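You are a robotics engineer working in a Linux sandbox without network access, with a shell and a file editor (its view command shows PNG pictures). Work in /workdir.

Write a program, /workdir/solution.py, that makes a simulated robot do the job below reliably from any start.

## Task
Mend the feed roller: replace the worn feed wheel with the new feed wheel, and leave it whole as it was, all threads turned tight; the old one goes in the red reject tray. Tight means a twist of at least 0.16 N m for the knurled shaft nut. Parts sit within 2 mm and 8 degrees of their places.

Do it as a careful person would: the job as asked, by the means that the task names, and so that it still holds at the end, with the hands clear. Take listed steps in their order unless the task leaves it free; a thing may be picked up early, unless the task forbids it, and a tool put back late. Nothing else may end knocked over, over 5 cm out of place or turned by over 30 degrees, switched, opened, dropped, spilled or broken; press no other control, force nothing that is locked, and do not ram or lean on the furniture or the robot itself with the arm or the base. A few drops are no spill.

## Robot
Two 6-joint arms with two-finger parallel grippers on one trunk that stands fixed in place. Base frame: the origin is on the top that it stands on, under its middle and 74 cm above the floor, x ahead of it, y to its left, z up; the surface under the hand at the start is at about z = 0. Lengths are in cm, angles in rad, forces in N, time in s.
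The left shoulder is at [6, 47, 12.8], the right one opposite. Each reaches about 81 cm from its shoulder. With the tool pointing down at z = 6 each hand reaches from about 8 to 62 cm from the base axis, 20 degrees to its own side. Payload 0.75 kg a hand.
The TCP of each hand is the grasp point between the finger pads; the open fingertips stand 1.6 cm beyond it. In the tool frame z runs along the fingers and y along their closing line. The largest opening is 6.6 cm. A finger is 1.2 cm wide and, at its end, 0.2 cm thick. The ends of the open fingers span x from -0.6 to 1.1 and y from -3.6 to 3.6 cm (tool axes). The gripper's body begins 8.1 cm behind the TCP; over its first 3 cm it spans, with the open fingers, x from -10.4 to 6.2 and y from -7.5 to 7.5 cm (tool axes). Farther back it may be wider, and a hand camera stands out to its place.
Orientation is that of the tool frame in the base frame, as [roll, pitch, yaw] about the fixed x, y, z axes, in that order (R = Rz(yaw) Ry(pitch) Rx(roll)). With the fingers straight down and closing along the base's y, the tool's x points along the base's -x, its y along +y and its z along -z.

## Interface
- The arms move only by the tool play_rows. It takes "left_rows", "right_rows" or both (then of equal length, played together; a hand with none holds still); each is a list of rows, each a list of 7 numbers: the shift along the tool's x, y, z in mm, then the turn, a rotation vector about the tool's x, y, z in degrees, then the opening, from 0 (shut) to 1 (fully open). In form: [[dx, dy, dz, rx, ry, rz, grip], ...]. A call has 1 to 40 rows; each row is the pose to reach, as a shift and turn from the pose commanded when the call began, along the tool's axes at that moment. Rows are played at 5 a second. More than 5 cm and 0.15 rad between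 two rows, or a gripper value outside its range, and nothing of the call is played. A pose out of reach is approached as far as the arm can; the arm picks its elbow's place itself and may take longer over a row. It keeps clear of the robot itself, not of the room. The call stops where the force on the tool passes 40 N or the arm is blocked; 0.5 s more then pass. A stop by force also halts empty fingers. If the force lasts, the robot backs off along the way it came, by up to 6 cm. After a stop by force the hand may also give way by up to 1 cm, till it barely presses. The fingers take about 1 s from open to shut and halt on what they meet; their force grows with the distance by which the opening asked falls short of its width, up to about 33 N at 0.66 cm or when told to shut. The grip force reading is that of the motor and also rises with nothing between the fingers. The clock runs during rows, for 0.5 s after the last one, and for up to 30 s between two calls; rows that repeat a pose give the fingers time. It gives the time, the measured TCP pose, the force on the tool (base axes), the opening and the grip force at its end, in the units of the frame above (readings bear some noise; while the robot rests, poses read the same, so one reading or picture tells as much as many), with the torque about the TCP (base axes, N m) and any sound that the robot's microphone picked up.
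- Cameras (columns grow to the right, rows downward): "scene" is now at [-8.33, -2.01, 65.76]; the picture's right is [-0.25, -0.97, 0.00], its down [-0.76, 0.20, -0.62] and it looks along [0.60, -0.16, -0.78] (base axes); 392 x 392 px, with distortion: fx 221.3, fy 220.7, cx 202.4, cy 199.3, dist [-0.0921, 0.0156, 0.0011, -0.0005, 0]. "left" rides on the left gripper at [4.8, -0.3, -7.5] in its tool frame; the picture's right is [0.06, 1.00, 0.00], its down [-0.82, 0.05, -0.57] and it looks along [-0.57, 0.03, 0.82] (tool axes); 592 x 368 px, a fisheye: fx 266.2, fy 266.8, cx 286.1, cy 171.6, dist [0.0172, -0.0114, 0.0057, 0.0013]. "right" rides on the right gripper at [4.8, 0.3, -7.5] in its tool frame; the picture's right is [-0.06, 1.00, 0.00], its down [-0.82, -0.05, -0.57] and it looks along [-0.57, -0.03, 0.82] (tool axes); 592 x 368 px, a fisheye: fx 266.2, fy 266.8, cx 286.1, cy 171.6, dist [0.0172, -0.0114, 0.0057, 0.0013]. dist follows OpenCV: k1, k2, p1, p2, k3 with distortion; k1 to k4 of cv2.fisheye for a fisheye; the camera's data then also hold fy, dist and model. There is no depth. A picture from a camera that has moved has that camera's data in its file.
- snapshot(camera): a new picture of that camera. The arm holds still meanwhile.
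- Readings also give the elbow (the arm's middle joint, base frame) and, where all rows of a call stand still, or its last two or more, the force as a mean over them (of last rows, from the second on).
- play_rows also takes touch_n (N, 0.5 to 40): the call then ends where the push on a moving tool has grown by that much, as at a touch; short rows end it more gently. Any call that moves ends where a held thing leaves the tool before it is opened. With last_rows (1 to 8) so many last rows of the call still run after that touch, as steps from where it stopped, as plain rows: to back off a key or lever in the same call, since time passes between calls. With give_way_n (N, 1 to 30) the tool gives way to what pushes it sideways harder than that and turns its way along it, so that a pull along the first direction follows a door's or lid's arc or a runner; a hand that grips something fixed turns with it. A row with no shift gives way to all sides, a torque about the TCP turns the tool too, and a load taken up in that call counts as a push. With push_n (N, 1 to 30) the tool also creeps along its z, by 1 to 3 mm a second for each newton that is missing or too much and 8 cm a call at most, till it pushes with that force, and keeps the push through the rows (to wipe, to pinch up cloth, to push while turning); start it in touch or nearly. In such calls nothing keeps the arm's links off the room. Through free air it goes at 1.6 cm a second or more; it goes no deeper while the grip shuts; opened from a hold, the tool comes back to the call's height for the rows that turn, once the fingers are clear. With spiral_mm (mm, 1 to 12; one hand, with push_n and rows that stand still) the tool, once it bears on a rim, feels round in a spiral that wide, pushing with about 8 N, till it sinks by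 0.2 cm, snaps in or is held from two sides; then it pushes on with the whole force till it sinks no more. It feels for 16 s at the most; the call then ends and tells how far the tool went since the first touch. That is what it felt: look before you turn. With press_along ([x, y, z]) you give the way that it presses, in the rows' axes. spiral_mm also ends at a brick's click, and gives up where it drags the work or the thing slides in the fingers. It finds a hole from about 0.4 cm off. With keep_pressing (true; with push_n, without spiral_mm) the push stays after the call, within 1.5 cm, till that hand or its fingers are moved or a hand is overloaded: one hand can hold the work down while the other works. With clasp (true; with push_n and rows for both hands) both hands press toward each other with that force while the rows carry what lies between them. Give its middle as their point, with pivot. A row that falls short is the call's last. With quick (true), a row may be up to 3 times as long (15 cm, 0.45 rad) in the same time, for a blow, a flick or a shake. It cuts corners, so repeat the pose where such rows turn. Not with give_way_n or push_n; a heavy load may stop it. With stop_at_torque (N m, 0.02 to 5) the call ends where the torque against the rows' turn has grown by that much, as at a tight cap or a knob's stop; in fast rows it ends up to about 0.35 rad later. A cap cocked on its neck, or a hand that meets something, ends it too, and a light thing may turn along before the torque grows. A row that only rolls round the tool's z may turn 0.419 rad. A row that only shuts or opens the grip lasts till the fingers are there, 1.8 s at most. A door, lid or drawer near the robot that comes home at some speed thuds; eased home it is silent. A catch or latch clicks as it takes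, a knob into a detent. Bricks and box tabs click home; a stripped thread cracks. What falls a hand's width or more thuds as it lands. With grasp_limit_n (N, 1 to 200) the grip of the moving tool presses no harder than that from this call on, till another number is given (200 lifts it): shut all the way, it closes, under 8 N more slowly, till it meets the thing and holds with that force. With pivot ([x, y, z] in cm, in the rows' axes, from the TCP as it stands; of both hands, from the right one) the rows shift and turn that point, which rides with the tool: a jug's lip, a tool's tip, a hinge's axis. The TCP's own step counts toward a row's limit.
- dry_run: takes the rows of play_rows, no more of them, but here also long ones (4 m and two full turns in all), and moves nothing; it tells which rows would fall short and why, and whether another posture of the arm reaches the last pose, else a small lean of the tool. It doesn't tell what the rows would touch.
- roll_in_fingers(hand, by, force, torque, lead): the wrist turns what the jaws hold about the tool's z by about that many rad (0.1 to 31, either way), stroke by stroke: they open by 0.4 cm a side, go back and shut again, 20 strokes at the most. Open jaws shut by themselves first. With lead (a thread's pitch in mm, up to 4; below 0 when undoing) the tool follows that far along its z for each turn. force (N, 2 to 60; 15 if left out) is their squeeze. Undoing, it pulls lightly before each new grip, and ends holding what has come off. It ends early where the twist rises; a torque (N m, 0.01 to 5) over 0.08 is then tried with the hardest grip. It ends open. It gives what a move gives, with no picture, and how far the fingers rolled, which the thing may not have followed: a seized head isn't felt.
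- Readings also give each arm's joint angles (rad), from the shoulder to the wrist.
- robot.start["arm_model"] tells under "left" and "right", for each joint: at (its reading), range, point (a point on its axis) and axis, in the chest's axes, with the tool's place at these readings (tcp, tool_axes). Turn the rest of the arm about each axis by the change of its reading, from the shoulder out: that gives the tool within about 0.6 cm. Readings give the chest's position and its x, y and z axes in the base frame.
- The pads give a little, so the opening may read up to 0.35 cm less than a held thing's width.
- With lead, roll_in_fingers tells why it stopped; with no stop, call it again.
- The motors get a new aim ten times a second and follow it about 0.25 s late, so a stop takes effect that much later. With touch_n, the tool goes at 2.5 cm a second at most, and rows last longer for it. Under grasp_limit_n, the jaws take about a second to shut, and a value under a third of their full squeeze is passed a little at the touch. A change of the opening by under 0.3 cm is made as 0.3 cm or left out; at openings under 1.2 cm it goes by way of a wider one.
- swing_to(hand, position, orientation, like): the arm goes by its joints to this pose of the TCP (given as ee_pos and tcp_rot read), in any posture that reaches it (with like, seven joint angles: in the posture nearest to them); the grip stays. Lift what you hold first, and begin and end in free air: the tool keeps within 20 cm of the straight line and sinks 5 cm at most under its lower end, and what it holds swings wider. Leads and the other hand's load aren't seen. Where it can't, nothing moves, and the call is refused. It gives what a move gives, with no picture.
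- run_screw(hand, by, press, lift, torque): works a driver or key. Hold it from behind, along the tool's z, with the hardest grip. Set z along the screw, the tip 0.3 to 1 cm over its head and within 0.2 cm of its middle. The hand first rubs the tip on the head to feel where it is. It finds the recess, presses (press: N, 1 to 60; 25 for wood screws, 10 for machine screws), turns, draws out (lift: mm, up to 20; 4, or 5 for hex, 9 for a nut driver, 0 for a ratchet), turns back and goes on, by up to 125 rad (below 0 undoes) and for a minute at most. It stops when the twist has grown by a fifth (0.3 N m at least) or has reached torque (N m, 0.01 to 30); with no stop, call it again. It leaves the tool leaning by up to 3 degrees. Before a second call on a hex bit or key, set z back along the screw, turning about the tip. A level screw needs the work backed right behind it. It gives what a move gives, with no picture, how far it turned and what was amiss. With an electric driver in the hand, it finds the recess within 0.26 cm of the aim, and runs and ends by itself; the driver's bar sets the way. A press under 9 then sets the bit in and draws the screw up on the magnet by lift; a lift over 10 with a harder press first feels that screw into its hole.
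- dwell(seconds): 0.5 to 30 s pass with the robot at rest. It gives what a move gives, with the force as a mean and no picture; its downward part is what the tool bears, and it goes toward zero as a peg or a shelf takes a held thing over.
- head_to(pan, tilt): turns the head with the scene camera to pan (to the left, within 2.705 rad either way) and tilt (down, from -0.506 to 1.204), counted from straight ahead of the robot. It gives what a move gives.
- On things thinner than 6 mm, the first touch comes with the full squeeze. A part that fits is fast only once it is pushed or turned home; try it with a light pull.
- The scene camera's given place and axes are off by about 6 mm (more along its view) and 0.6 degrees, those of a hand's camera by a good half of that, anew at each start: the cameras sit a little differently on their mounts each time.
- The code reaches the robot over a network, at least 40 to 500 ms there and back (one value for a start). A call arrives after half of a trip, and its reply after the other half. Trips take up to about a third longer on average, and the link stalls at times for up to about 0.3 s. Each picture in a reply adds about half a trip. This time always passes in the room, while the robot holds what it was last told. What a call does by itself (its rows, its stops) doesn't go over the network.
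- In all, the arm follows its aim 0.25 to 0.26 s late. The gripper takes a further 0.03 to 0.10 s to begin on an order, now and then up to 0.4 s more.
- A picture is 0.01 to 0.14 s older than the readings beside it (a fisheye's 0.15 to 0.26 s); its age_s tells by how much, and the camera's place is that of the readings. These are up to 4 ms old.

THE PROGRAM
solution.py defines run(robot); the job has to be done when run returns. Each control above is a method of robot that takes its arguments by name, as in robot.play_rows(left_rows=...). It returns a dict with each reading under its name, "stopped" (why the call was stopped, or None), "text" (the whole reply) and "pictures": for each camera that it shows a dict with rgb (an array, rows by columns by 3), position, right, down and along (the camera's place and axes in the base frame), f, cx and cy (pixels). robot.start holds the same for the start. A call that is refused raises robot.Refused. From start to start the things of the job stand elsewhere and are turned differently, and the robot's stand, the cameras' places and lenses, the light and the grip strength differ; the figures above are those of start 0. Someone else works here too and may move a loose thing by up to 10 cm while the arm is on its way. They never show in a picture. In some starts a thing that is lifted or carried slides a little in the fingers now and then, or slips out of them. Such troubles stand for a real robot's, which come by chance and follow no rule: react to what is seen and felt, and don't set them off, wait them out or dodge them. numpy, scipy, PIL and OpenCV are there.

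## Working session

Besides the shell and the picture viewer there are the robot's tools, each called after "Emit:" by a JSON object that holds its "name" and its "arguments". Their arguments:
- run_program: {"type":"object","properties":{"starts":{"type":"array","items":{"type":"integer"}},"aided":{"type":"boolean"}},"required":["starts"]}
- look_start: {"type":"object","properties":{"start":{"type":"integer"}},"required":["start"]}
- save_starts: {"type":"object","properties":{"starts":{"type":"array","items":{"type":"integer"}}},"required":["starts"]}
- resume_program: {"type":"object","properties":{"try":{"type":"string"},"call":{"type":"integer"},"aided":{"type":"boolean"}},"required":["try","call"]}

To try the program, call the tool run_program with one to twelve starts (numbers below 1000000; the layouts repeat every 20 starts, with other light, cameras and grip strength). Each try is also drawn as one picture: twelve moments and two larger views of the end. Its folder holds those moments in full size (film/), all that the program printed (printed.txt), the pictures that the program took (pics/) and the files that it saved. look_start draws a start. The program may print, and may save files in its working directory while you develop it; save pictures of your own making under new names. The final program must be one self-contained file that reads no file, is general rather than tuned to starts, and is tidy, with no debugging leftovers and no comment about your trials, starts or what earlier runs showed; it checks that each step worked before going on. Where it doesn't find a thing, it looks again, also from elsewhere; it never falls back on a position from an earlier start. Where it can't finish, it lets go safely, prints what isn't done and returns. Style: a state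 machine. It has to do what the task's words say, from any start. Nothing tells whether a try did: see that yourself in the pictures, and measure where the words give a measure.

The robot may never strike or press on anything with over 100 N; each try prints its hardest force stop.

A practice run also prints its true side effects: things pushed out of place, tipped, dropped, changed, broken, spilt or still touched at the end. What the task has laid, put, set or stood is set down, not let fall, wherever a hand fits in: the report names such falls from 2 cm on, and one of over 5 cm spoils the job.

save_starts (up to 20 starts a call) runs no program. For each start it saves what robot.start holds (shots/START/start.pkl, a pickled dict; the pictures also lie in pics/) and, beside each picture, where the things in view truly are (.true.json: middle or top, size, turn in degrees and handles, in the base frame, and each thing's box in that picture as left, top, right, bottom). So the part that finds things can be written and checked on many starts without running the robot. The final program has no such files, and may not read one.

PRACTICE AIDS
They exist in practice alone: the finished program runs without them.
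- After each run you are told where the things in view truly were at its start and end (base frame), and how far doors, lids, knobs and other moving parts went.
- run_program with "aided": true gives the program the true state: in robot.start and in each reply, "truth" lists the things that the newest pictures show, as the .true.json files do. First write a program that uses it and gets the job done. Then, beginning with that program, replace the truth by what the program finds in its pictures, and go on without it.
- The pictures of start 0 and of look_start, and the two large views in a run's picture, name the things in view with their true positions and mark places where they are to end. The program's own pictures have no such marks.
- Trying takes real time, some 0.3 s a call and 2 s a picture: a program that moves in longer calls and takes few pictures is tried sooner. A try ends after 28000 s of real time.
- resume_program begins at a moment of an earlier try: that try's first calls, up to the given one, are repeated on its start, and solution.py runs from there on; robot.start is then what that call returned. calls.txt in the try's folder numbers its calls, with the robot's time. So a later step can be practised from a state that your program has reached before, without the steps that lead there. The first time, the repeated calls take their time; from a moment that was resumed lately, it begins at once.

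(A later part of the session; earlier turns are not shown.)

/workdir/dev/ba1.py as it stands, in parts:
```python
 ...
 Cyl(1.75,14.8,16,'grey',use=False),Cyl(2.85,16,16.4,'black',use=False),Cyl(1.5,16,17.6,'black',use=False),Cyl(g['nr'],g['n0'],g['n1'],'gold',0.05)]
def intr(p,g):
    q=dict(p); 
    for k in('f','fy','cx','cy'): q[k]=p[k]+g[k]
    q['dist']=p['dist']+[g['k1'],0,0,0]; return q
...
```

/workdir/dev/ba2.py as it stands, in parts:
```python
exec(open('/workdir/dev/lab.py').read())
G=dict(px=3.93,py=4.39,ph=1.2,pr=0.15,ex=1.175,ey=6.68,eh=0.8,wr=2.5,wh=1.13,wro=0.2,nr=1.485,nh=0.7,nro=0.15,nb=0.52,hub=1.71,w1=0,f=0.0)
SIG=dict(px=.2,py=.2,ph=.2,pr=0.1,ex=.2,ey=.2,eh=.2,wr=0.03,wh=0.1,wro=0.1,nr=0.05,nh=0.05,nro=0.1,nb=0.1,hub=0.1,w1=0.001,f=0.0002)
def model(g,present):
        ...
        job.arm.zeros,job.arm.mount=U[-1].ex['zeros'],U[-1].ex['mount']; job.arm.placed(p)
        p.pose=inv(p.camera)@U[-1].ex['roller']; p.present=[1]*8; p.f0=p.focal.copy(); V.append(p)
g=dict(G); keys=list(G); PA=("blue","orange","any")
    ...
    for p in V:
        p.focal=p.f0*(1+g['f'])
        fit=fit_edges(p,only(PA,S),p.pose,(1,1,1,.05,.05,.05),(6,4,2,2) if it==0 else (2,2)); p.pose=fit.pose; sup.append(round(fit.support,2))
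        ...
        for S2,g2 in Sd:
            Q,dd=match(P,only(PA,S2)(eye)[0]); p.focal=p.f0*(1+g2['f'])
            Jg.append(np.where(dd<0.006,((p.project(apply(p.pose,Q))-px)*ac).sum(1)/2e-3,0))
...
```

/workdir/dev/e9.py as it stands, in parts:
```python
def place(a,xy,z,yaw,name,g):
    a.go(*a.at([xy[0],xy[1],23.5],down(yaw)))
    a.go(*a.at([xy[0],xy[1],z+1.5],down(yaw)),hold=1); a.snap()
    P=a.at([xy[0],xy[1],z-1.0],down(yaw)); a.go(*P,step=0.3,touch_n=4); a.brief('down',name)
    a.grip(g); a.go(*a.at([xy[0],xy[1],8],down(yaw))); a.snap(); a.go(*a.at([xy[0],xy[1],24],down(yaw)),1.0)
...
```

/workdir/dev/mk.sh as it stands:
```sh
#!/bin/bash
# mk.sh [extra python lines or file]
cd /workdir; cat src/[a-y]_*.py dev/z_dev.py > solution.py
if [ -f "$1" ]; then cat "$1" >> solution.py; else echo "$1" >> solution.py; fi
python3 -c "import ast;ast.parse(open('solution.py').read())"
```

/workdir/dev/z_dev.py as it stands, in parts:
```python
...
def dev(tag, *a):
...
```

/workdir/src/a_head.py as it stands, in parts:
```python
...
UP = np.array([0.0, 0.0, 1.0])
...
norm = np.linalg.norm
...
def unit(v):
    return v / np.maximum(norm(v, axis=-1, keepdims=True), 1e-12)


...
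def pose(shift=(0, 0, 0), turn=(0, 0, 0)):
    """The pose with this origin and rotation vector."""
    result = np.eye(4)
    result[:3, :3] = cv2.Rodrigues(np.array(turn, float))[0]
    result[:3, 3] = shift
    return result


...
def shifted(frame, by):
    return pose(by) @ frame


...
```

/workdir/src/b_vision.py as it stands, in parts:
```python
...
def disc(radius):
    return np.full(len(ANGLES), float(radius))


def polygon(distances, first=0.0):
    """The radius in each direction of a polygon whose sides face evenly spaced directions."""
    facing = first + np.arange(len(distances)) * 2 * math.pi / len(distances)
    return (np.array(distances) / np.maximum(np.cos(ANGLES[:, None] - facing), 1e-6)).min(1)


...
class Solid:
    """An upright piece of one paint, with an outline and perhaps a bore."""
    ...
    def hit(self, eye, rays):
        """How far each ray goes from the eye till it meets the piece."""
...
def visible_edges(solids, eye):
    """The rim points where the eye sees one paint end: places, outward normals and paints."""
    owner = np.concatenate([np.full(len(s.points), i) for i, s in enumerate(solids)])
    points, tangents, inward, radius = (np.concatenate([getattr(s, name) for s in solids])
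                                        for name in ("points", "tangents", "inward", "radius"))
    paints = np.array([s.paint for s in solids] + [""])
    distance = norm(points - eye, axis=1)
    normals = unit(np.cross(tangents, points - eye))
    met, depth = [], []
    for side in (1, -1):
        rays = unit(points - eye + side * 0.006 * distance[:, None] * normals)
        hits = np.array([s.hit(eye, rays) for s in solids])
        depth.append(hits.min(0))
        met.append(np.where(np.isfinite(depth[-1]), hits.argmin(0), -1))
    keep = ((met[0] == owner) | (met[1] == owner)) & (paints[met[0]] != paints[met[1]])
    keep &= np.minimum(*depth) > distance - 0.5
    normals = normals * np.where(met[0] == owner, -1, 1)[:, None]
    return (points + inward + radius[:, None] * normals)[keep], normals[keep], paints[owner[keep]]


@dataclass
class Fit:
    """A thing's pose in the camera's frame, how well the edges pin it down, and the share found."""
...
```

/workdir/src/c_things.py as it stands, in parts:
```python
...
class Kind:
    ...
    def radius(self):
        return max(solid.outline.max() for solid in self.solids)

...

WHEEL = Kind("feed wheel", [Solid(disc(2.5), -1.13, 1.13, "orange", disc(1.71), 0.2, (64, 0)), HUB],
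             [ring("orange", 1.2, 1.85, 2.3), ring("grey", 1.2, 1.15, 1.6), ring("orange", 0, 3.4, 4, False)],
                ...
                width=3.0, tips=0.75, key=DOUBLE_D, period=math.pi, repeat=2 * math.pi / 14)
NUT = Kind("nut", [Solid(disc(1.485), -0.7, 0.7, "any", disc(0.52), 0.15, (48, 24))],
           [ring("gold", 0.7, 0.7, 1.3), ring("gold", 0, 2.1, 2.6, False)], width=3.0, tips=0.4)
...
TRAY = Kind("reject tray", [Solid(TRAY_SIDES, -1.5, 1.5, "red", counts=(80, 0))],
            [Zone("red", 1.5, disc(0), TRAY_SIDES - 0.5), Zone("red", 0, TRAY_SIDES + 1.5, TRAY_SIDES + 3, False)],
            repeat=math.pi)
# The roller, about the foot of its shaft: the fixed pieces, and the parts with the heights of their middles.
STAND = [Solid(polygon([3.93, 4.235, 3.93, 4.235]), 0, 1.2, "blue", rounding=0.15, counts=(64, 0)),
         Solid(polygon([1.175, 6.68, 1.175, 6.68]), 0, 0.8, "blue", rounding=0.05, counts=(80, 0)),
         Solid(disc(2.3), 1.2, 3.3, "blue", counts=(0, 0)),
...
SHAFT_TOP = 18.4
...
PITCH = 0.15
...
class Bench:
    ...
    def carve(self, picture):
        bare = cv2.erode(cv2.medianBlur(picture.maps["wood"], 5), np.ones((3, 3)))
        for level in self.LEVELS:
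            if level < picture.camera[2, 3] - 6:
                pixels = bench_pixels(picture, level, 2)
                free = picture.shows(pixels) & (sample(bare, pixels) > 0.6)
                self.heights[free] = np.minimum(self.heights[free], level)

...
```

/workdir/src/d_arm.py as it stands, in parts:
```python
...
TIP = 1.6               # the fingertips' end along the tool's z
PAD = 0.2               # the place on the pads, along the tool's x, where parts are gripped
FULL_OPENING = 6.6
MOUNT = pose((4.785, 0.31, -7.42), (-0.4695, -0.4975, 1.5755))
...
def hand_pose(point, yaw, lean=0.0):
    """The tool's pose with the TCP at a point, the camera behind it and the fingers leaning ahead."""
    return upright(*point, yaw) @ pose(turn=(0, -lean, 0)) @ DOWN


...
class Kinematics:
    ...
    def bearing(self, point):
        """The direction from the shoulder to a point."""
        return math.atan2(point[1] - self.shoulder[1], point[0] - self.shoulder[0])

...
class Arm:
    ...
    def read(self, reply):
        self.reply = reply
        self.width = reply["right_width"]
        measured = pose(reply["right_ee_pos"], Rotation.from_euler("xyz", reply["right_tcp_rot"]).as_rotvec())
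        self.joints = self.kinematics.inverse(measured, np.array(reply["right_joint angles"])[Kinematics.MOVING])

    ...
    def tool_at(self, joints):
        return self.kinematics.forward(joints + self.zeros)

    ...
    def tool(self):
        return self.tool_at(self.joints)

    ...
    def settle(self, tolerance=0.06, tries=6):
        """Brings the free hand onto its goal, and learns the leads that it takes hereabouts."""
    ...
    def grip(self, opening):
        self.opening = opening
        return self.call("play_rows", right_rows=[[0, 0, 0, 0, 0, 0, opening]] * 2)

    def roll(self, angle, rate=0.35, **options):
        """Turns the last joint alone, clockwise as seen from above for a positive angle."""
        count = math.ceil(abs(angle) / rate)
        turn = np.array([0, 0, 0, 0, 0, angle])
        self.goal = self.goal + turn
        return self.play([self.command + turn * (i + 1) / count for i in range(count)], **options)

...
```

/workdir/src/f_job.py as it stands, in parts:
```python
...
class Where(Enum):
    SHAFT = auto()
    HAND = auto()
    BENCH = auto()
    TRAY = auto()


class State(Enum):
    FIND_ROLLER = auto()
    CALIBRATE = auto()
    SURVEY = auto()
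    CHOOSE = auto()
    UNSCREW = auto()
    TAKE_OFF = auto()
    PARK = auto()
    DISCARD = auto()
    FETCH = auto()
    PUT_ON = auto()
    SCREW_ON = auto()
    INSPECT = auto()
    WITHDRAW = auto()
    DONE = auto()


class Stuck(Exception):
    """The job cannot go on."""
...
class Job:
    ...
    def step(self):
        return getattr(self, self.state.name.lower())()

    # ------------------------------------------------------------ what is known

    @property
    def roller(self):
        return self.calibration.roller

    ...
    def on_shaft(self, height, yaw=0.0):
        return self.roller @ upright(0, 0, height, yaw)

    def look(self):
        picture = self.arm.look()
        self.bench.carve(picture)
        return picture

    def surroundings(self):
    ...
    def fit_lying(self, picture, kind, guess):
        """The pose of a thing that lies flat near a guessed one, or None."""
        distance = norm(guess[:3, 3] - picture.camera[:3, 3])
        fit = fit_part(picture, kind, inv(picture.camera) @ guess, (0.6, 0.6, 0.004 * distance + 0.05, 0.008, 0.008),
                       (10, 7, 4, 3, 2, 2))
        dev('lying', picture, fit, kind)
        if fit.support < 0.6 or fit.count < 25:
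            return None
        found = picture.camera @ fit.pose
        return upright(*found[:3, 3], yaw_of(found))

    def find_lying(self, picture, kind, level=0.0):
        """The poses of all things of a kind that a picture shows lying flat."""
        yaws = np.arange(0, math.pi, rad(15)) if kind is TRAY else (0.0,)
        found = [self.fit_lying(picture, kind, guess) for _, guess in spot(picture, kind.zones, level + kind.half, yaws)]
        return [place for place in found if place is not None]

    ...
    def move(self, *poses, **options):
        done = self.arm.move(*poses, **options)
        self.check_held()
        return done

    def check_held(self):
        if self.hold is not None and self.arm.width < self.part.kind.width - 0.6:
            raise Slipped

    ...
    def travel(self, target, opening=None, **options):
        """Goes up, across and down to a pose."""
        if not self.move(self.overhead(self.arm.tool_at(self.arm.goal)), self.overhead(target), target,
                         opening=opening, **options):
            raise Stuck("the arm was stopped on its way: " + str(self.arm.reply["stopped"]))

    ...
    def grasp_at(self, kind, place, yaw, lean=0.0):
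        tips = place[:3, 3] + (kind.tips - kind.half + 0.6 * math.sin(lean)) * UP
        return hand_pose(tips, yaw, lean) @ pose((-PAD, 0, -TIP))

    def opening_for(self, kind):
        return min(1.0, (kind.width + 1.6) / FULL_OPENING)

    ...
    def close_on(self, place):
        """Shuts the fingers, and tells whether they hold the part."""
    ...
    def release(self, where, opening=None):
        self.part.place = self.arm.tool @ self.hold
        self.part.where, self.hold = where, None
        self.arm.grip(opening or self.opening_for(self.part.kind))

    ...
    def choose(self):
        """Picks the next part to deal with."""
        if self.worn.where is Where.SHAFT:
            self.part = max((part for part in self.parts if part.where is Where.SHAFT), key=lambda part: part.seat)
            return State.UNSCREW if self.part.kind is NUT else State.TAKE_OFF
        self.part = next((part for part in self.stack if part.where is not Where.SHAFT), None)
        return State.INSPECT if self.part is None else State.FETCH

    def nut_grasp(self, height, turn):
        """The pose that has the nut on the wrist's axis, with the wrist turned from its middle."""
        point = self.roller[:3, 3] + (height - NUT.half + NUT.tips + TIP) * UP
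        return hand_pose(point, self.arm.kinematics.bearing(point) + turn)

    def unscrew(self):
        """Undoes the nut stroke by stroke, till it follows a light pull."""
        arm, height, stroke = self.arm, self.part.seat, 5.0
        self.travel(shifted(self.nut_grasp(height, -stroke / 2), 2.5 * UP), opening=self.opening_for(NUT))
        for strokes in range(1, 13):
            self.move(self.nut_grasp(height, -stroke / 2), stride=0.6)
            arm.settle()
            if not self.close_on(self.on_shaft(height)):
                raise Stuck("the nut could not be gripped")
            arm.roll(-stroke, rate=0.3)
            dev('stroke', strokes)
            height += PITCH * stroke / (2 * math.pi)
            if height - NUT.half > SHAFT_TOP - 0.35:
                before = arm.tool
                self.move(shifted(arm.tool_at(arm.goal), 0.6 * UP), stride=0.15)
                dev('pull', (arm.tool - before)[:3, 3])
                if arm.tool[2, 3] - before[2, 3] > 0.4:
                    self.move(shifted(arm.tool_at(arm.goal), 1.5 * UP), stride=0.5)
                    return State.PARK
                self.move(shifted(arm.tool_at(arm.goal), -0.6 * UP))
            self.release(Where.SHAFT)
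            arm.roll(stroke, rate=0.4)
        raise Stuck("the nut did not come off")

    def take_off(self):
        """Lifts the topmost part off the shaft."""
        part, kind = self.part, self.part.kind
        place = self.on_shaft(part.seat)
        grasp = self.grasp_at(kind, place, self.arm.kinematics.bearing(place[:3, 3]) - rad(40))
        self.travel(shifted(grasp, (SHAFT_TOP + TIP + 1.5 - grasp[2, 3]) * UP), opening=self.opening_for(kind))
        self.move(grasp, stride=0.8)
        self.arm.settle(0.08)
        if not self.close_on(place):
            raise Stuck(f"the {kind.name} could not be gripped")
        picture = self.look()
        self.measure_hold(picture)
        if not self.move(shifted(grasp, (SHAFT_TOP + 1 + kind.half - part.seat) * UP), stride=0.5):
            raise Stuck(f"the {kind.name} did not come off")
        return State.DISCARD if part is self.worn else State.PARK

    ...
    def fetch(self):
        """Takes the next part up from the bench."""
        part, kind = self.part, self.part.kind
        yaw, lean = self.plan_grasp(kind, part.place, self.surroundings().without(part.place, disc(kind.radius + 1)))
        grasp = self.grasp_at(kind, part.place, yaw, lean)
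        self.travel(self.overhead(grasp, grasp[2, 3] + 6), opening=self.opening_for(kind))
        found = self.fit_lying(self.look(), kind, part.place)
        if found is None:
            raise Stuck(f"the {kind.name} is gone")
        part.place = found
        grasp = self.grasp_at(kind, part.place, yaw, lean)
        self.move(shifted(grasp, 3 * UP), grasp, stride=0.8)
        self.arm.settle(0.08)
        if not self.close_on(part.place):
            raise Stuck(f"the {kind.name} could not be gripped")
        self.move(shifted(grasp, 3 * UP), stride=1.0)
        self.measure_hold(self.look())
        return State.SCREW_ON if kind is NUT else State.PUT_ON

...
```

View /tmp/a.png

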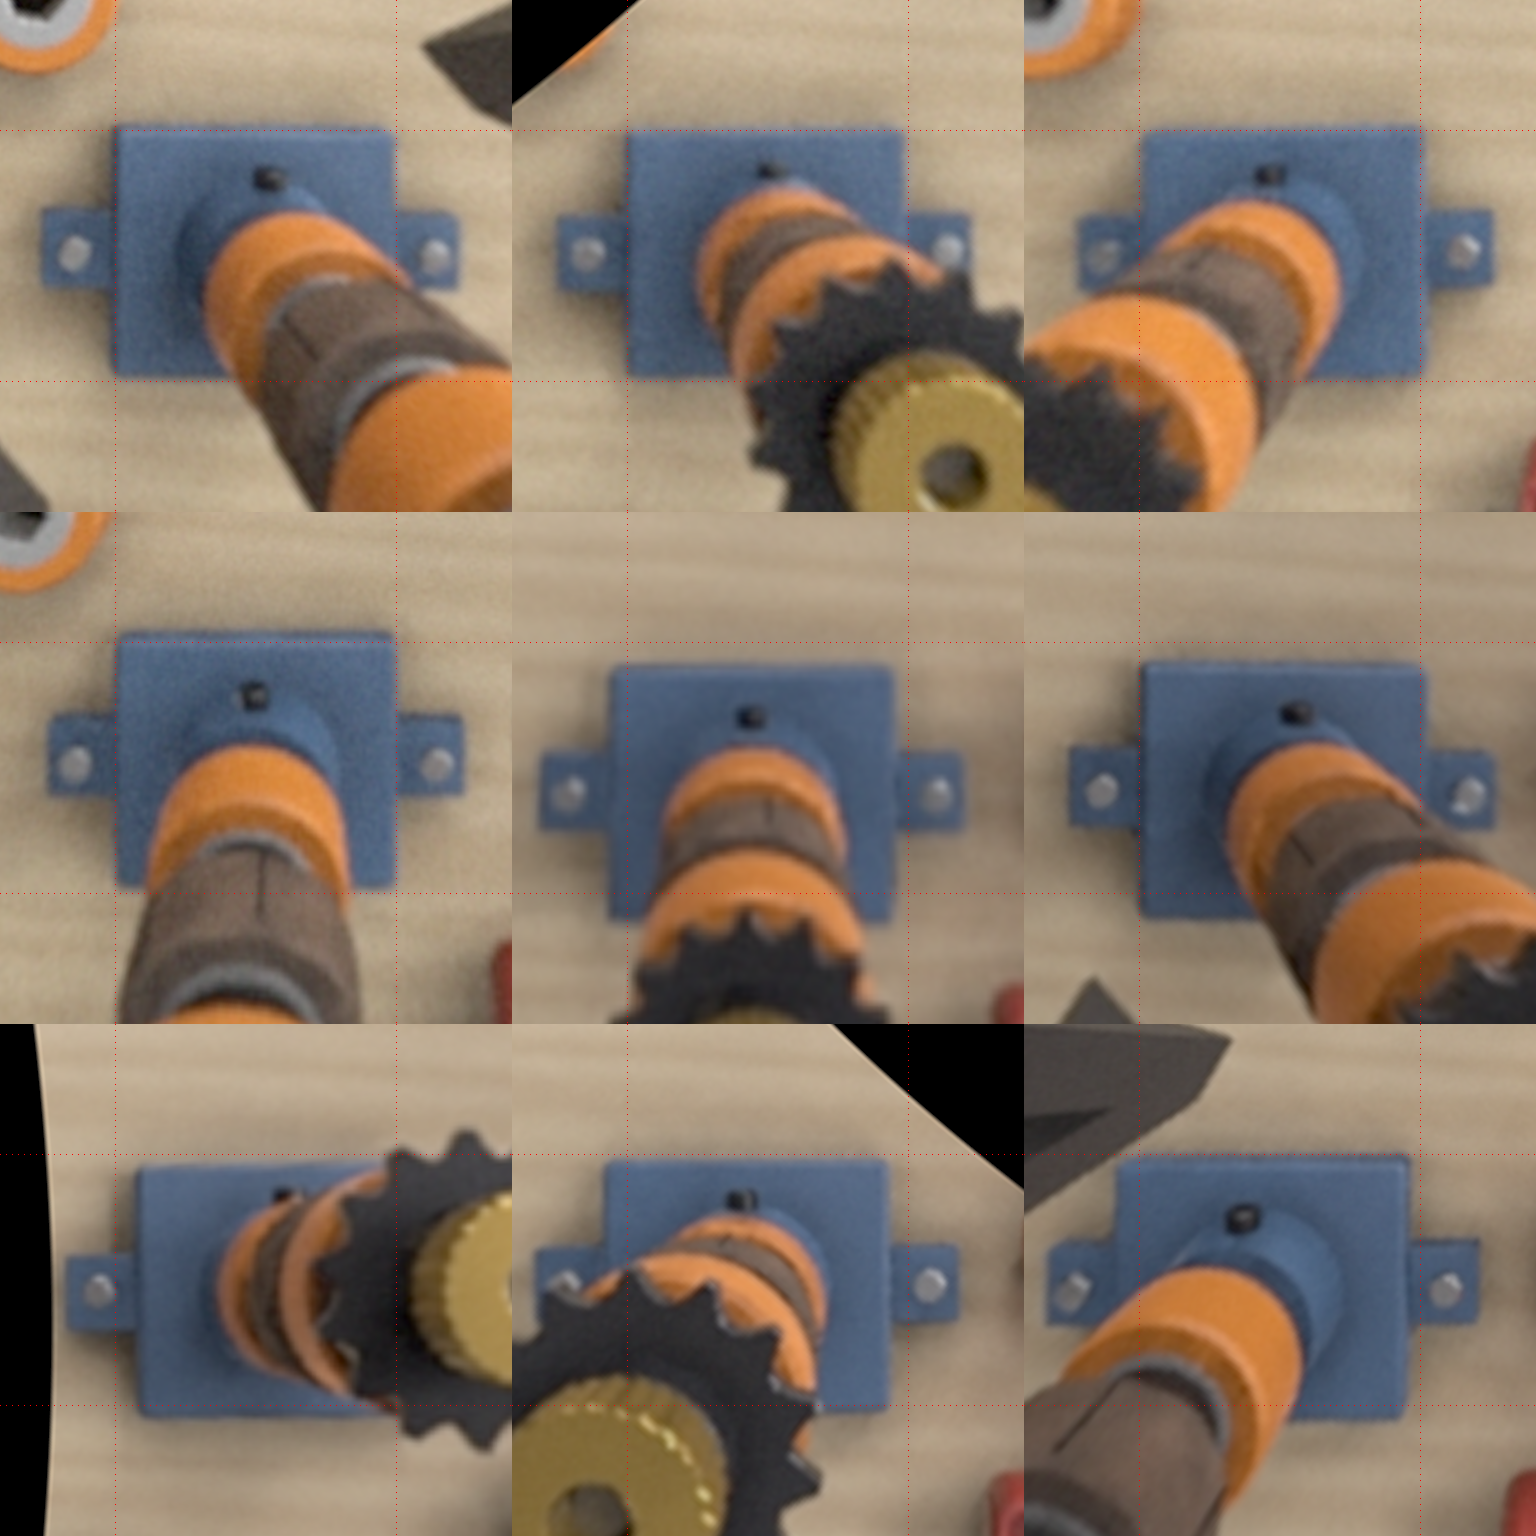

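```bash
cd /workdir; python3 - <<'E'
import re
s=open('src/b_vision.py').read()
old=s[s.index("    met, depth = [], []\n"):s.index("@dataclass\nclass Fit")]
new='''
    def met(offset):
        rays = unit(points - eye + offset * distance[:, None] * normals)
        hits = np.array([s.hit(eye, rays) for s in solids])
        return np.where(np.isfinite(hits.min(0)), hits.argmin(0), -1), hits.min(0)
    (left, left_depth), (right, right_depth) = met(0.006), met(-0.006)
    keep = ((left == owner) | (right == owner)) & (paints[left] != paints[right])
    keep &= np.minimum(left_depth, right_depth) > distance - 0.5
    normals *= np.where(left == owner, -1, 1)[:, None]
    keep &= met(0.001)[0] != owner
    return (points + inward + radius[:, None] * normals)[keep], normals[keep], paints[owner[keep]]


'''
s=s.replace(old,new); open('src/b_vision.py','w').write(s)
s=open('dev/ba2.py').read()
s=s.replace("w1=0,f=0.0)","w1=0,f=0.0,cx=0,cy=0,k1=0)").replace("f=0.0002)","f=FS,cx=300*FS,cy=300*FS,k1=2*FS)").replace("G=dict(","import os; FS=float(os.environ.get('FS',2e-4))\nG=dict(",1)
s=s.replace("p.f0=p.focal.copy();","p.f0=p.focal.copy(); p.m0=p.middle.copy(); p.d0=p.distortion.copy();")
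s=s.replace("p.focal=p.f0*(1+g['f'])","intr(p,g)").replace("p.focal=p.f0*(1+g2['f'])","intr(p,g2)")
s=s.replace("V=[]\n","def intr(p,g): p.focal=p.f0*(1+g['f']); p.middle=p.m0+(g['cx'],g['cy']); p.distortion=p.d0+[0,0,0,g['k1'],0]\nV=[]\n",1)
open('dev/ba2.py','w').write(s)
E
python3 dev/ba2.py 015_start0 | tail -2; FS=0.01 python3 dev/ba2.py 015_start0 | tail -2
```

```text
[0.95, 0.91, 0.79, 0.91, 0.92, 0.8, 0.87, 0.89, 0.94, 0.94, 0.94] {'px': 3.959, 'py': 4.461, 'ph': 1.178, 'pr': 0.198, 'ex': 1.179, 'ey': 6.677, 'eh': 0.865, 'wr': 2.499, 'wh': 1.135, 'wro': 0.109, 'nr': 1.511, 'nh': 0.756, 'nro': 0.157, 'nb': 0.537, 'hub': 1.71, 'w1': 0.0, 'f': 0.0, 'cx': -0.0, 'cy': 0.0, 'k1': 0.0}
   sd [0.019 0.015 0.051 0.058 0.2   0.02  0.03  0.013 0.056 0.074 0.01  0.023 0.037 0.016 0.1   0.001 0.    0.06  0.06  0.   ]
[0.95, 0.89, 0.78, 0.92, 0.92, 0.8, 0.86, 0.88, 0.94, 0.95, 0.94] {'px': 3.955, 'py': 4.456, 'ph': 1.175, 'pr': 0.198, 'ex': 1.178, 'ey': 6.67, 'eh': 0.861, 'wr': 2.499, 'wh': 1.136, 'wro': 0.109, 'nr': 1.511, 'nh': 0.756, 'nro': 0.158, 'nb': 0.536, 'hub': 1.71, 'w1': 0.0, 'f': 0.002, 'cx': -0.677, 'cy': 0.408, 'k1': -0.0}
   sd [0.022 0.02  0.054 0.059 0.2   0.028 0.035 0.013 0.056 0.074 0.01  0.023 0.037 0.016 0.1   0.001 0.008 2.249 2.529 0.004]
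```

```bash
cd /workdir; sed -i 's/nr=0.05,nh=0.05/nr=0.05,nh=0.001/' dev/ba2.py; python3 dev/ba2.py 015_start0 | tail -2
```

```text
[0.95, 0.9, 0.78, 0.92, 0.92, 0.79, 0.88, 0.88, 0.94, 0.94, 0.94] {'px': 3.949, 'py': 4.451, 'ph': 1.177, 'pr': 0.208, 'ex': 1.175, 'ey': 6.662, 'eh': 0.854, 'wr': 2.493, 'wh': 1.115, 'wro': 0.119, 'nr': 1.498, 'nh': 0.7, 'nro': 0.074, 'nb': 0.507, 'hub': 1.71, 'w1': 0.0, 'f': 0.0, 'cx': -0.0, 'cy': 0.0, 'k1': 0.0}
   sd [0.018 0.015 0.051 0.059 0.2   0.019 0.03  0.012 0.055 0.074 0.009 0.001 0.017 0.007 0.1   0.001 0.    0.06  0.06  0.   ]
```

```bash
cd /workdir; python3 - <<'E'
def sub(f,a,b,n=1):
    s=open(f).read(); assert a in s,(f,a); open(f,'w').write(s.replace(a,b) if n==0 else s.replace(a,b,n))
c='src/c_things.py'
sub(c,'Solid(disc(2.5), -1.13, 1.13, "orange", disc(1.71), 0.2, (64, 0))','Solid(disc(2.495), -1.12, 1.12, "orange", disc(1.71), 0.12, (64, 0))')
sub(c,'Solid(disc(1.485), -0.7, 0.7, "any", disc(0.52), 0.15, (48, 24))','Solid(disc(1.5), -0.7, 0.7, "any", disc(0.51), 0.075, (48, 16))')
sub(c,'polygon([3.93, 4.235, 3.93, 4.235]), 0, 1.2, "blue", rounding=0.15','polygon([3.95, 4.45, 3.95, 4.45]), 0, 1.2, "blue", rounding=0.2')
sub(c,'polygon([1.175, 6.68, 1.175, 6.68]), 0, 0.8,','polygon([1.175, 6.665, 1.175, 6.665]), 0, 0.83,')
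sub('src/d_arm.py','PAD = 0.2               # the place on the pads, along the tool\'s x, where parts are gripped\n','')
j='src/f_job.py'
sub(j,'pose((-PAD, 0, -TIP))','pose((0, 0, -TIP))')
s=open(j).read()
a=s.index('    def unscrew(self):'); b=s.index('    def take_off(self):')
s=s[:a]+'''    def follows_pull(self):
        """Pulls lightly at the held nut, and tells whether it comes along."""
        arm, before = self.arm, self.arm.tool
        for lift, least in ((0.6, 0.1), (0.5, 0.4)):
            self.move(shifted(arm.tool_at(arm.goal), lift * UP), stride=0.2)
            dev('pull', (arm.tool - before)[:3, 3])
            if arm.tool[2, 3] - before[2, 3] < least:
                self.move(before, stride=0.4)
                return False
        return True

    def unscrew(self):
        """Undoes the nut stroke by stroke, till it follows a light pull."""
        arm, height, stroke = self.arm, self.part.seat, 5.0
        self.travel(shifted(self.nut_grasp(height, -stroke / 2), 2.5 * UP), opening=self.opening_for(NUT))
        for strokes in range(1, 13):
            self.move(self.nut_grasp(height, -stroke / 2), stride=0.6)
            arm.settle(0.1)
            if not self.close_on(self.on_shaft(height)):
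                raise Stuck("the nut could not be gripped")
            arm.roll(-stroke, rate=0.3)
            dev('stroke', strokes)
            height = min(height + PITCH * stroke / (2 * math.pi), SHAFT_TOP + NUT.half)
            if height > SHAFT_TOP + NUT.half - 0.05 and self.follows_pull():
                self.move(shifted(arm.tool_at(arm.goal), 1.5 * UP), stride=0.5)
                return State.PARK
            self.release(Where.SHAFT)
            arm.roll(stroke, rate=0.4)
        raise Stuck("the nut did not come off")

'''+s[b:]
s=s.replace('''        return getattr(self, self.state.name.lower())()
''','''        try:
            return getattr(self, self.state.name.lower())()
        except Slipped:
            self.part.place, self.part.where, self.hold = self.arm.tool @ self.hold, Where.LOST, None
            self.arm.grip(1.0)
            return State.SEARCH
''')
s=s.replace("    TRAY = auto()\n","    TRAY = auto()\n    LOST = auto()\n",1).replace("    CHOOSE = auto()\n","    CHOOSE = auto()\n    SEARCH = auto()\n",1)
s=s.replace('''        picture = self.arm.look()
        self.bench.carve(picture)
''','''        picture = self.arm.look()
        self.check_held()
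        self.bench.carve(picture)
''')
s=s.replace('''        if self.worn.where is Where.SHAFT:
''','''        if self.worn.where is Where.BENCH:
            self.part = self.worn
            return State.FETCH
        if self.worn.where is Where.SHAFT:
''')
s=s.replace("return State.SCREW_ON if kind is NUT else State.PUT_ON","return State.SCREW_ON if kind is NUT else State.DISCARD if part is self.worn else State.PUT_ON")
s=s.replace('''    def nut_grasp(''','''    def search(self):
        part = self.part
        point = np.r_[part.place[:2, 3], 14]
        self.travel(hand_pose(point, self.arm.kinematics.bearing(point)))
        found = self.find_lying(self.look(), part.kind)
        if not found:
            raise Stuck("lost")
        part.place, part.where = min(found, key=lambda place: norm(place[:2, 3] - point[:2])), Where.BENCH
        return State.CHOOSE

    def nut_grasp(''')
s=s.replace("if fit.support < 0.6 or fit.count < 25:","if fit.support < 0.55 or fit.count < 25:")
open(j,'w').write(s)
E
dev/mk.sh ""
```

```text
(no output)
```

Emit:
{"name": "run_program", "arguments": {"starts": [0,1], "aided": true}}

```text
start 0: the program ran to its end; ended at 408 s after 220 calls; force stops 0; side effects: roll wheel is still touched; picture: runs/016_start0/film.png
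truly, at the start (base frame, cm): feed wheel middle [39.6, -14.5, 5.6], turned -90.0 degrees; wheel spacer middle [39.6, -14.5, 7.6], turned -90.0 degrees; feed wheel middle [31.3, -21.6, 1.2], turned 110.0 degrees; wheel spacer middle [39.6, -14.5, 11.6], turned -90.0 degrees; feed wheel middle [39.6, -14.5, 13.6], turned -90.0 degrees; ball bearing middle [39.6, -14.5, 15.4], turned -90.0 degrees; chain sprocket middle [39.6, -14.5, 16.8], turned -90.0 degrees; knurled shaft nut middle [39.6, -14.5, 18.3], turned -90.0 degrees; worn feed wheel middle [39.6, -14.5, 9.6], turned -90.0 degrees; red reject tray top [50.6, -0.5, 0.4], turned -90.0 degrees; rail thumb nut middle [28.6, 41.5, 2.7], turned -90.0 degrees; terminal rail middle [34.1, 39.0, 3.1], turned -90.0 degrees; rail thumb nut middle [28.6, 36.5, 2.7], turned -90.0 degrees; housing end plate middle [40.6, 39.0, 3.4], turned -90.0 degrees; cable grommet middle [23.9, 34.0, 2.7], turned -90.0 degrees; housing parts board middle [35.1, 39.0, 1.3], turned -90.0 degrees
truly, at the end (base frame, cm): feed wheel middle [39.6, -14.5, 5.6], turned -90.0 degrees; wheel spacer middle [39.6, -14.5, 7.6], turned -90.0 degrees; feed wheel middle [39.5, -14.6, 18.0], turned -90.0 degrees; wheel spacer middle [29.5, -30.8, 0.8], turned -60.0 degrees; feed wheel middle [30.8, -3.7, 1.2], turned -1.0 degrees; ball bearing middle [22.3, -15.7, 0.6], turned -30.0 degrees; chain sprocket middle [37.4, -27.5, 0.8], turned -93.0 degrees; knurled shaft nut middle [28.3, -9.6, 0.7], turned -15.0 degrees; worn feed wheel middle [50.4, -0.6, 1.6], turned -67.0 degrees; red reject tray top [50.6, -0.5, 0.4], turned -90.0 degrees; reject tray middle [50.6, -0.5, 1.5], turned -90.0 degrees; rail thumb nut middle [28.6, 41.5, 2.7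], turned -90.0 degrees; terminal rail middle [34.1, 39.0, 3.1], turned -90.0 degrees; rail thumb nut middle [28.6, 36.5, 2.7], turned -90.0 degrees; housing end plate middle [40.6, 39.0, 3.4], turned -90.0 degrees; cable grommet middle [23.9, 34.0, 2.7], turned -90.0 degrees
truly, parts that move: housing front flange turns from 0 (shut) to 110 (open) degrees: -0 at the start, -0 to -0 on the way, -0 at the end; housing rear flange turns from 0 (shut) to 110 (open) degrees: -0 at the start, -0 to -0 on the way, -0 at the end
.27] yaw -179.9 tilt [-0.07  0.12]  err [ 0.18  0.04 -0.23] yawerr 0.0 ttilt 0
184 set [-0.18 -0.15  0.11] part [10.62 13.71  2.34] yaw 22.1 F [2.4, 0.4, 0.3] Mz -0.06 w 4.86 stopped in row 3 (right hand): the force on the tool changed  err [0.12 0.01 0.04] yawerr 0.0 ttilt 15
189 lying worn feed wheel 1.00 28 [10.91 13.93  1.62] yaw 0.6 tilt [-0.02  0.03]  err [0.11 0.03 0.02] yawerr 0.0 ttilt 0
189 tray [array([[ 1.  ,  0.  ,  0.  , 50.78],
       [-0.  ,  1.  ,  0.  , -1.23],
       [ 0.  ,  0.  ,  1.  ,  1.62],
       [ 0.  ,  0.  ,  0.  ,  1.  ]])] 
== 189 CHOOSE worn feed wheel t=358.8 real=284
== 189 FETCH feed wheel t=358.8 real=284
189 plan feed wheel (np.float64(1.3455015305021263), np.float64(3.3984879947957958), np.float64(0.0)) 
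192 lying feed wheel 0.89 70 [-8.32 -7.07  1.15] yaw 20.5 tilt [-0.03  0.04]  err [-0.02  0.03 -0.05] yawerr 0.5 ttilt 0
203 hold feed wheel 1.00 75 [-8.82 -7.01  4.11] yaw 22.5 tilt [-0.37  1.55] H [-0.47 -0.03  1.11] err [ 0.08 -0.01  0.01] yawerr 0.5 ttilt 1
== 203 PUT_ON feed wheel t=381.2 real=299
207 hold feed wheel 0.95 71 [-0.04 -0.02 21.14] yaw 179.7 tilt [0.04 0.53] H [-0.46 -0.02  1.1 ] err [ 0.06 -0.02  0.04] yawerr 0.7 ttilt 1
207 sight 0.84 87 tip [-0.11  0.07  0.08]
214 over part [-0.16 -0.3  18.75] yaw -179.9 F [0.3, 0.2, 0.3] Mz 0.01 w 4.77   err [ 0.04 -0.1   0.05] yawerr 0.1 ttilt 1
215 down part [-0.07 -0.14 18.62] yaw -179.7 F [0.8, -0.1, -6.5] Mz 0.01 w 4.77 stopped in row 3 (right hand): the force on the tool changed  err [ 0.03 -0.04  0.02] yawerr 0.3 ttilt 1
216 down part [-0.04 -0.18 18.47] yaw -179.7 F [-0.9, 0.0, -5.9] Mz -0.01 w 4.77 stopped in row 4 (right hand): the force on the tool changed  err [ 0.06 -0.08 -0.03] yawerr 0.3 ttilt 1
217 down part [-0.05 -0.18 18.25] yaw -179.7 F [0.2, -1.2, -6.0] Mz -0.02 w 4.77 stopped in row 4 (right hand): the force on the tool changed  err [ 0.05 -0.08  0.05] yawerr 0.3 ttilt 1
Traceback (most recent call last):
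  File "solution.py", line 1364, in run
    (EXPERIMENT or Job.run)(job)
    ~~~~~~~~~~~~~~~~~~~~~~~^^^^^
  File "solution.py", line 844, in run
    self.state = self.step()
                 ~~~~~~~~~^^
  File "solution.py", line 1361, in step
    return inner(self)
  File "solution.py", line 848, in step
    return getattr(self, self.state.name.lower())()
           ~~~~~~~~~~~~~~~~~~~~~~~~~~~~~~~~~~~~~~^^
  File "solution.py", line 1288, in put_on
    raise Stuck(f"the {kind.name} does not go on")
sol.Stuck: the feed wheel does not go on

start 1: the program ran to its end; ended at 355 s after 188 calls; force stops 0; side effects: none; picture: runs/016_start1/film.png
truly, at the start (base frame, cm): feed wheel middle [39.6, -14.5, 5.6], turned -90.0 degrees; wheel spacer middle [39.6, -14.5, 7.6], turned -90.0 degrees; feed wheel middle [29.0, -17.7, 1.2], turned 5.0 degrees; wheel spacer middle [39.6, -14.5, 11.6], turned -90.0 degrees; feed wheel middle [39.6, -14.5, 13.6], turned -90.0 degrees; ball bearing middle [39.6, -14.5, 15.4], turned -90.0 degrees; chain sprocket middle [39.6, -14.5, 16.8], turned -90.0 degrees; knurled shaft nut middle [39.6, -14.5, 18.3], turned -90.0 degrees; worn feed wheel middle [39.6, -14.5, 9.6], turned -90.0 degrees; red reject tray top [50.6, -0.5, 0.4], turned -90.0 degrees; rail thumb nut middle [28.6, 41.5, 2.7], turned -90.0 degrees; terminal rail middle [34.1, 39.0, 3.1], turned -90.0 degrees; rail thumb nut middle [28.6, 36.5, 2.7], turned -90.0 degrees; housing end plate middle [40.6, 39.0, 3.4], turned -90.0 degrees; cable grommet middle [23.9, 34.0, 2.7], turned -90.0 degrees; housing parts board middle [35.1, 39.0, 1.3], turned -90.0 degrees
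truly, at the end (base frame, cm): feed wheel middle [39.6, -14.5, 5.6], turned -90.0 degrees; wheel spacer middle [39.6, -14.5, 7.6], turned -90.0 degrees; feed wheel middle [29.0, -17.7, 1.2], turned 5.0 degrees; wheel spacer middle [25.7, -26.2, 0.8], turned -48.0 degrees; feed wheel middle [23.1, -11.6, 1.2], turned 2.0 degrees; chain sprocket middle [34.8, -26.2, 0.8], turned -119.0 degrees; knurled shaft nut middle [30.5, -6.7, 0.7], turned 34.0 degrees; worn feed wheel middle [51.3, -0.8, 1.6], turned -82.0 degrees; red reject tray top [50.6, -0.5, 0.4], turned -90.0 degrees; reject tray middle [50.6, -0.5, 1.5], turned -90.0 degrees; housing rear flange middle [40.1, 17.5, 1.7], turned to -0.0 degrees (shut 0.0, open 110.0); housing blank middle [33.1, 17.5, 1.9], turned -90.0 degrees; rail thumb nut middle [28.6, 41.5, 2.7], turned -90.0 degrees; housing front flange middle [26.1, 17.5, 1.7], turned to -0.0 degrees (shut 0.0, open 110.0); terminal rail middle [34.1, 39.0, 3.1], turned -90.0 degrees; rail thumb nut middle [28.6, 36.5, 2.7], turned -90.0 degrees
truly, parts that move: housing front flange turns from 0 (shut) to 110 (open) degrees: -0 at the start, -0 to -0 on the way, -0 at the end; housing rear flange turns from 0 (shut) to 110 (open) degrees: -0 at the start, -0 to -0 on the way, -0 at the end
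 (right hand): the force on the tool changed  err [-0.08  0.02 -0.02] yawerr 0.0 ttilt 1
165 lying spacer 0.59 38 [-13.95 -11.7    0.77] yaw 42.5 tilt [ 0.   -0.03]  err [-0.05 -0.   -0.03] yawerr 0.0 ttilt 0
== 165 CHOOSE spacer t=317.8 real=261
== 165 TAKE_OFF worn feed wheel t=317.8 real=261
174 hold worn feed wheel 0.64 18 [0.02 0.   9.64] yaw -0.1 tilt [0.01 0.03] H [0.11 0.03 1.28] err [ 0.02  0.   -0.06] yawerr 0.0 ttilt 0
== 175 DISCARD worn feed wheel t=337.5 real=275
175 plan tray (np.float64(0.12464318344442304), array([[-0.88, -0.11,  0.47, 49.58],
       [-0.09,  0.99,  0.05, -1.2 ],
       [-0.47,  0.  , -0.88,  3.79],
       [ 0.  ,  0.  ,  0.  ,  1.  ]])) part [ 0.07 -0.2  20.06] yaw -0.1 F [-4.5, -3.3, -4.0] Mz -0.01 w 4.86   err [-0.03 -0.   -0.04] yawerr 0.0 ttilt 1
180 lying reject tray 0.65 30 [11.21 14.03  1.36] yaw 179.8 tilt [-0.04  0.1 ]  err [ 0.21  0.03 -0.14] yawerr 0.0 ttilt 0
183 set [-0.08 -0.4   0.21] part [10.75 13.59  2.8 ] yaw 2.2 F [-4.7, -6.2, -1.4] Mz 0.02 w 4.86 stopped in row 2 (right hand): the force on the tool changed  err [ 0.05 -0.01  0.  ] yawerr 0.0 ttilt 26
187 lying worn feed wheel 1.00 28 [11.85 13.81  1.6 ] yaw 0.5 tilt [-0.    0.03]  err [ 0.15  0.11 -0.  ] yawerr 0.0 ttilt 0
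187 tray [array([[ 1.  ,  0.  ,  0.  , 51.07],
       [-0.  ,  1.  ,  0.  , -1.36],
       [ 0.  ,  0.  ,  1.  ,  1.6 ],
       [ 0.  ,  0.  ,  0.  ,  1.  ]])] 
== 187 CHOOSE worn feed wheel t=354.2 real=290
== 187 FETCH feed wheel t=354.2 real=290
187 plan feed wheel (np.float64(1.4764012244017013), np.float64(3.0045643565308593), np.float64(0.0)) 
 line 939, in move
    done = self.arm.move(*poses, **options)
  File "solution.py", line 686, in move
    return self.play(commands + commands[-1:] * hold, opening, **options)
           ~~~~~~~~~^^^^^^^^^^^^^^^^^^^^^^^^^^^^^^^^^^^^^^^^^^^^^^^^^^^^^
  File "solution.py", line 662, in play
    if not self.call("play_rows", right_rows=rows, **options):
           ~~~~~~~~~^^^^^^^^^^^^^^^^^^^^^^^^^^^^^^^^^^^^^^^^^
  File "solution.py", line 635, in call
    self.read(getattr(self.robot, name)(**arguments))
              ~~~~~~~~~~~~~~~~~~~~~~~~~^^^^^^^^^^^^^
  File "solution.py", line 1330, in f
    o = getattr(s._r, name)(**k); _J['n'] += 1
           ~~~~~~~~~~~~^^
Refused: row 1 steps farther than a row can; nothing moved
```

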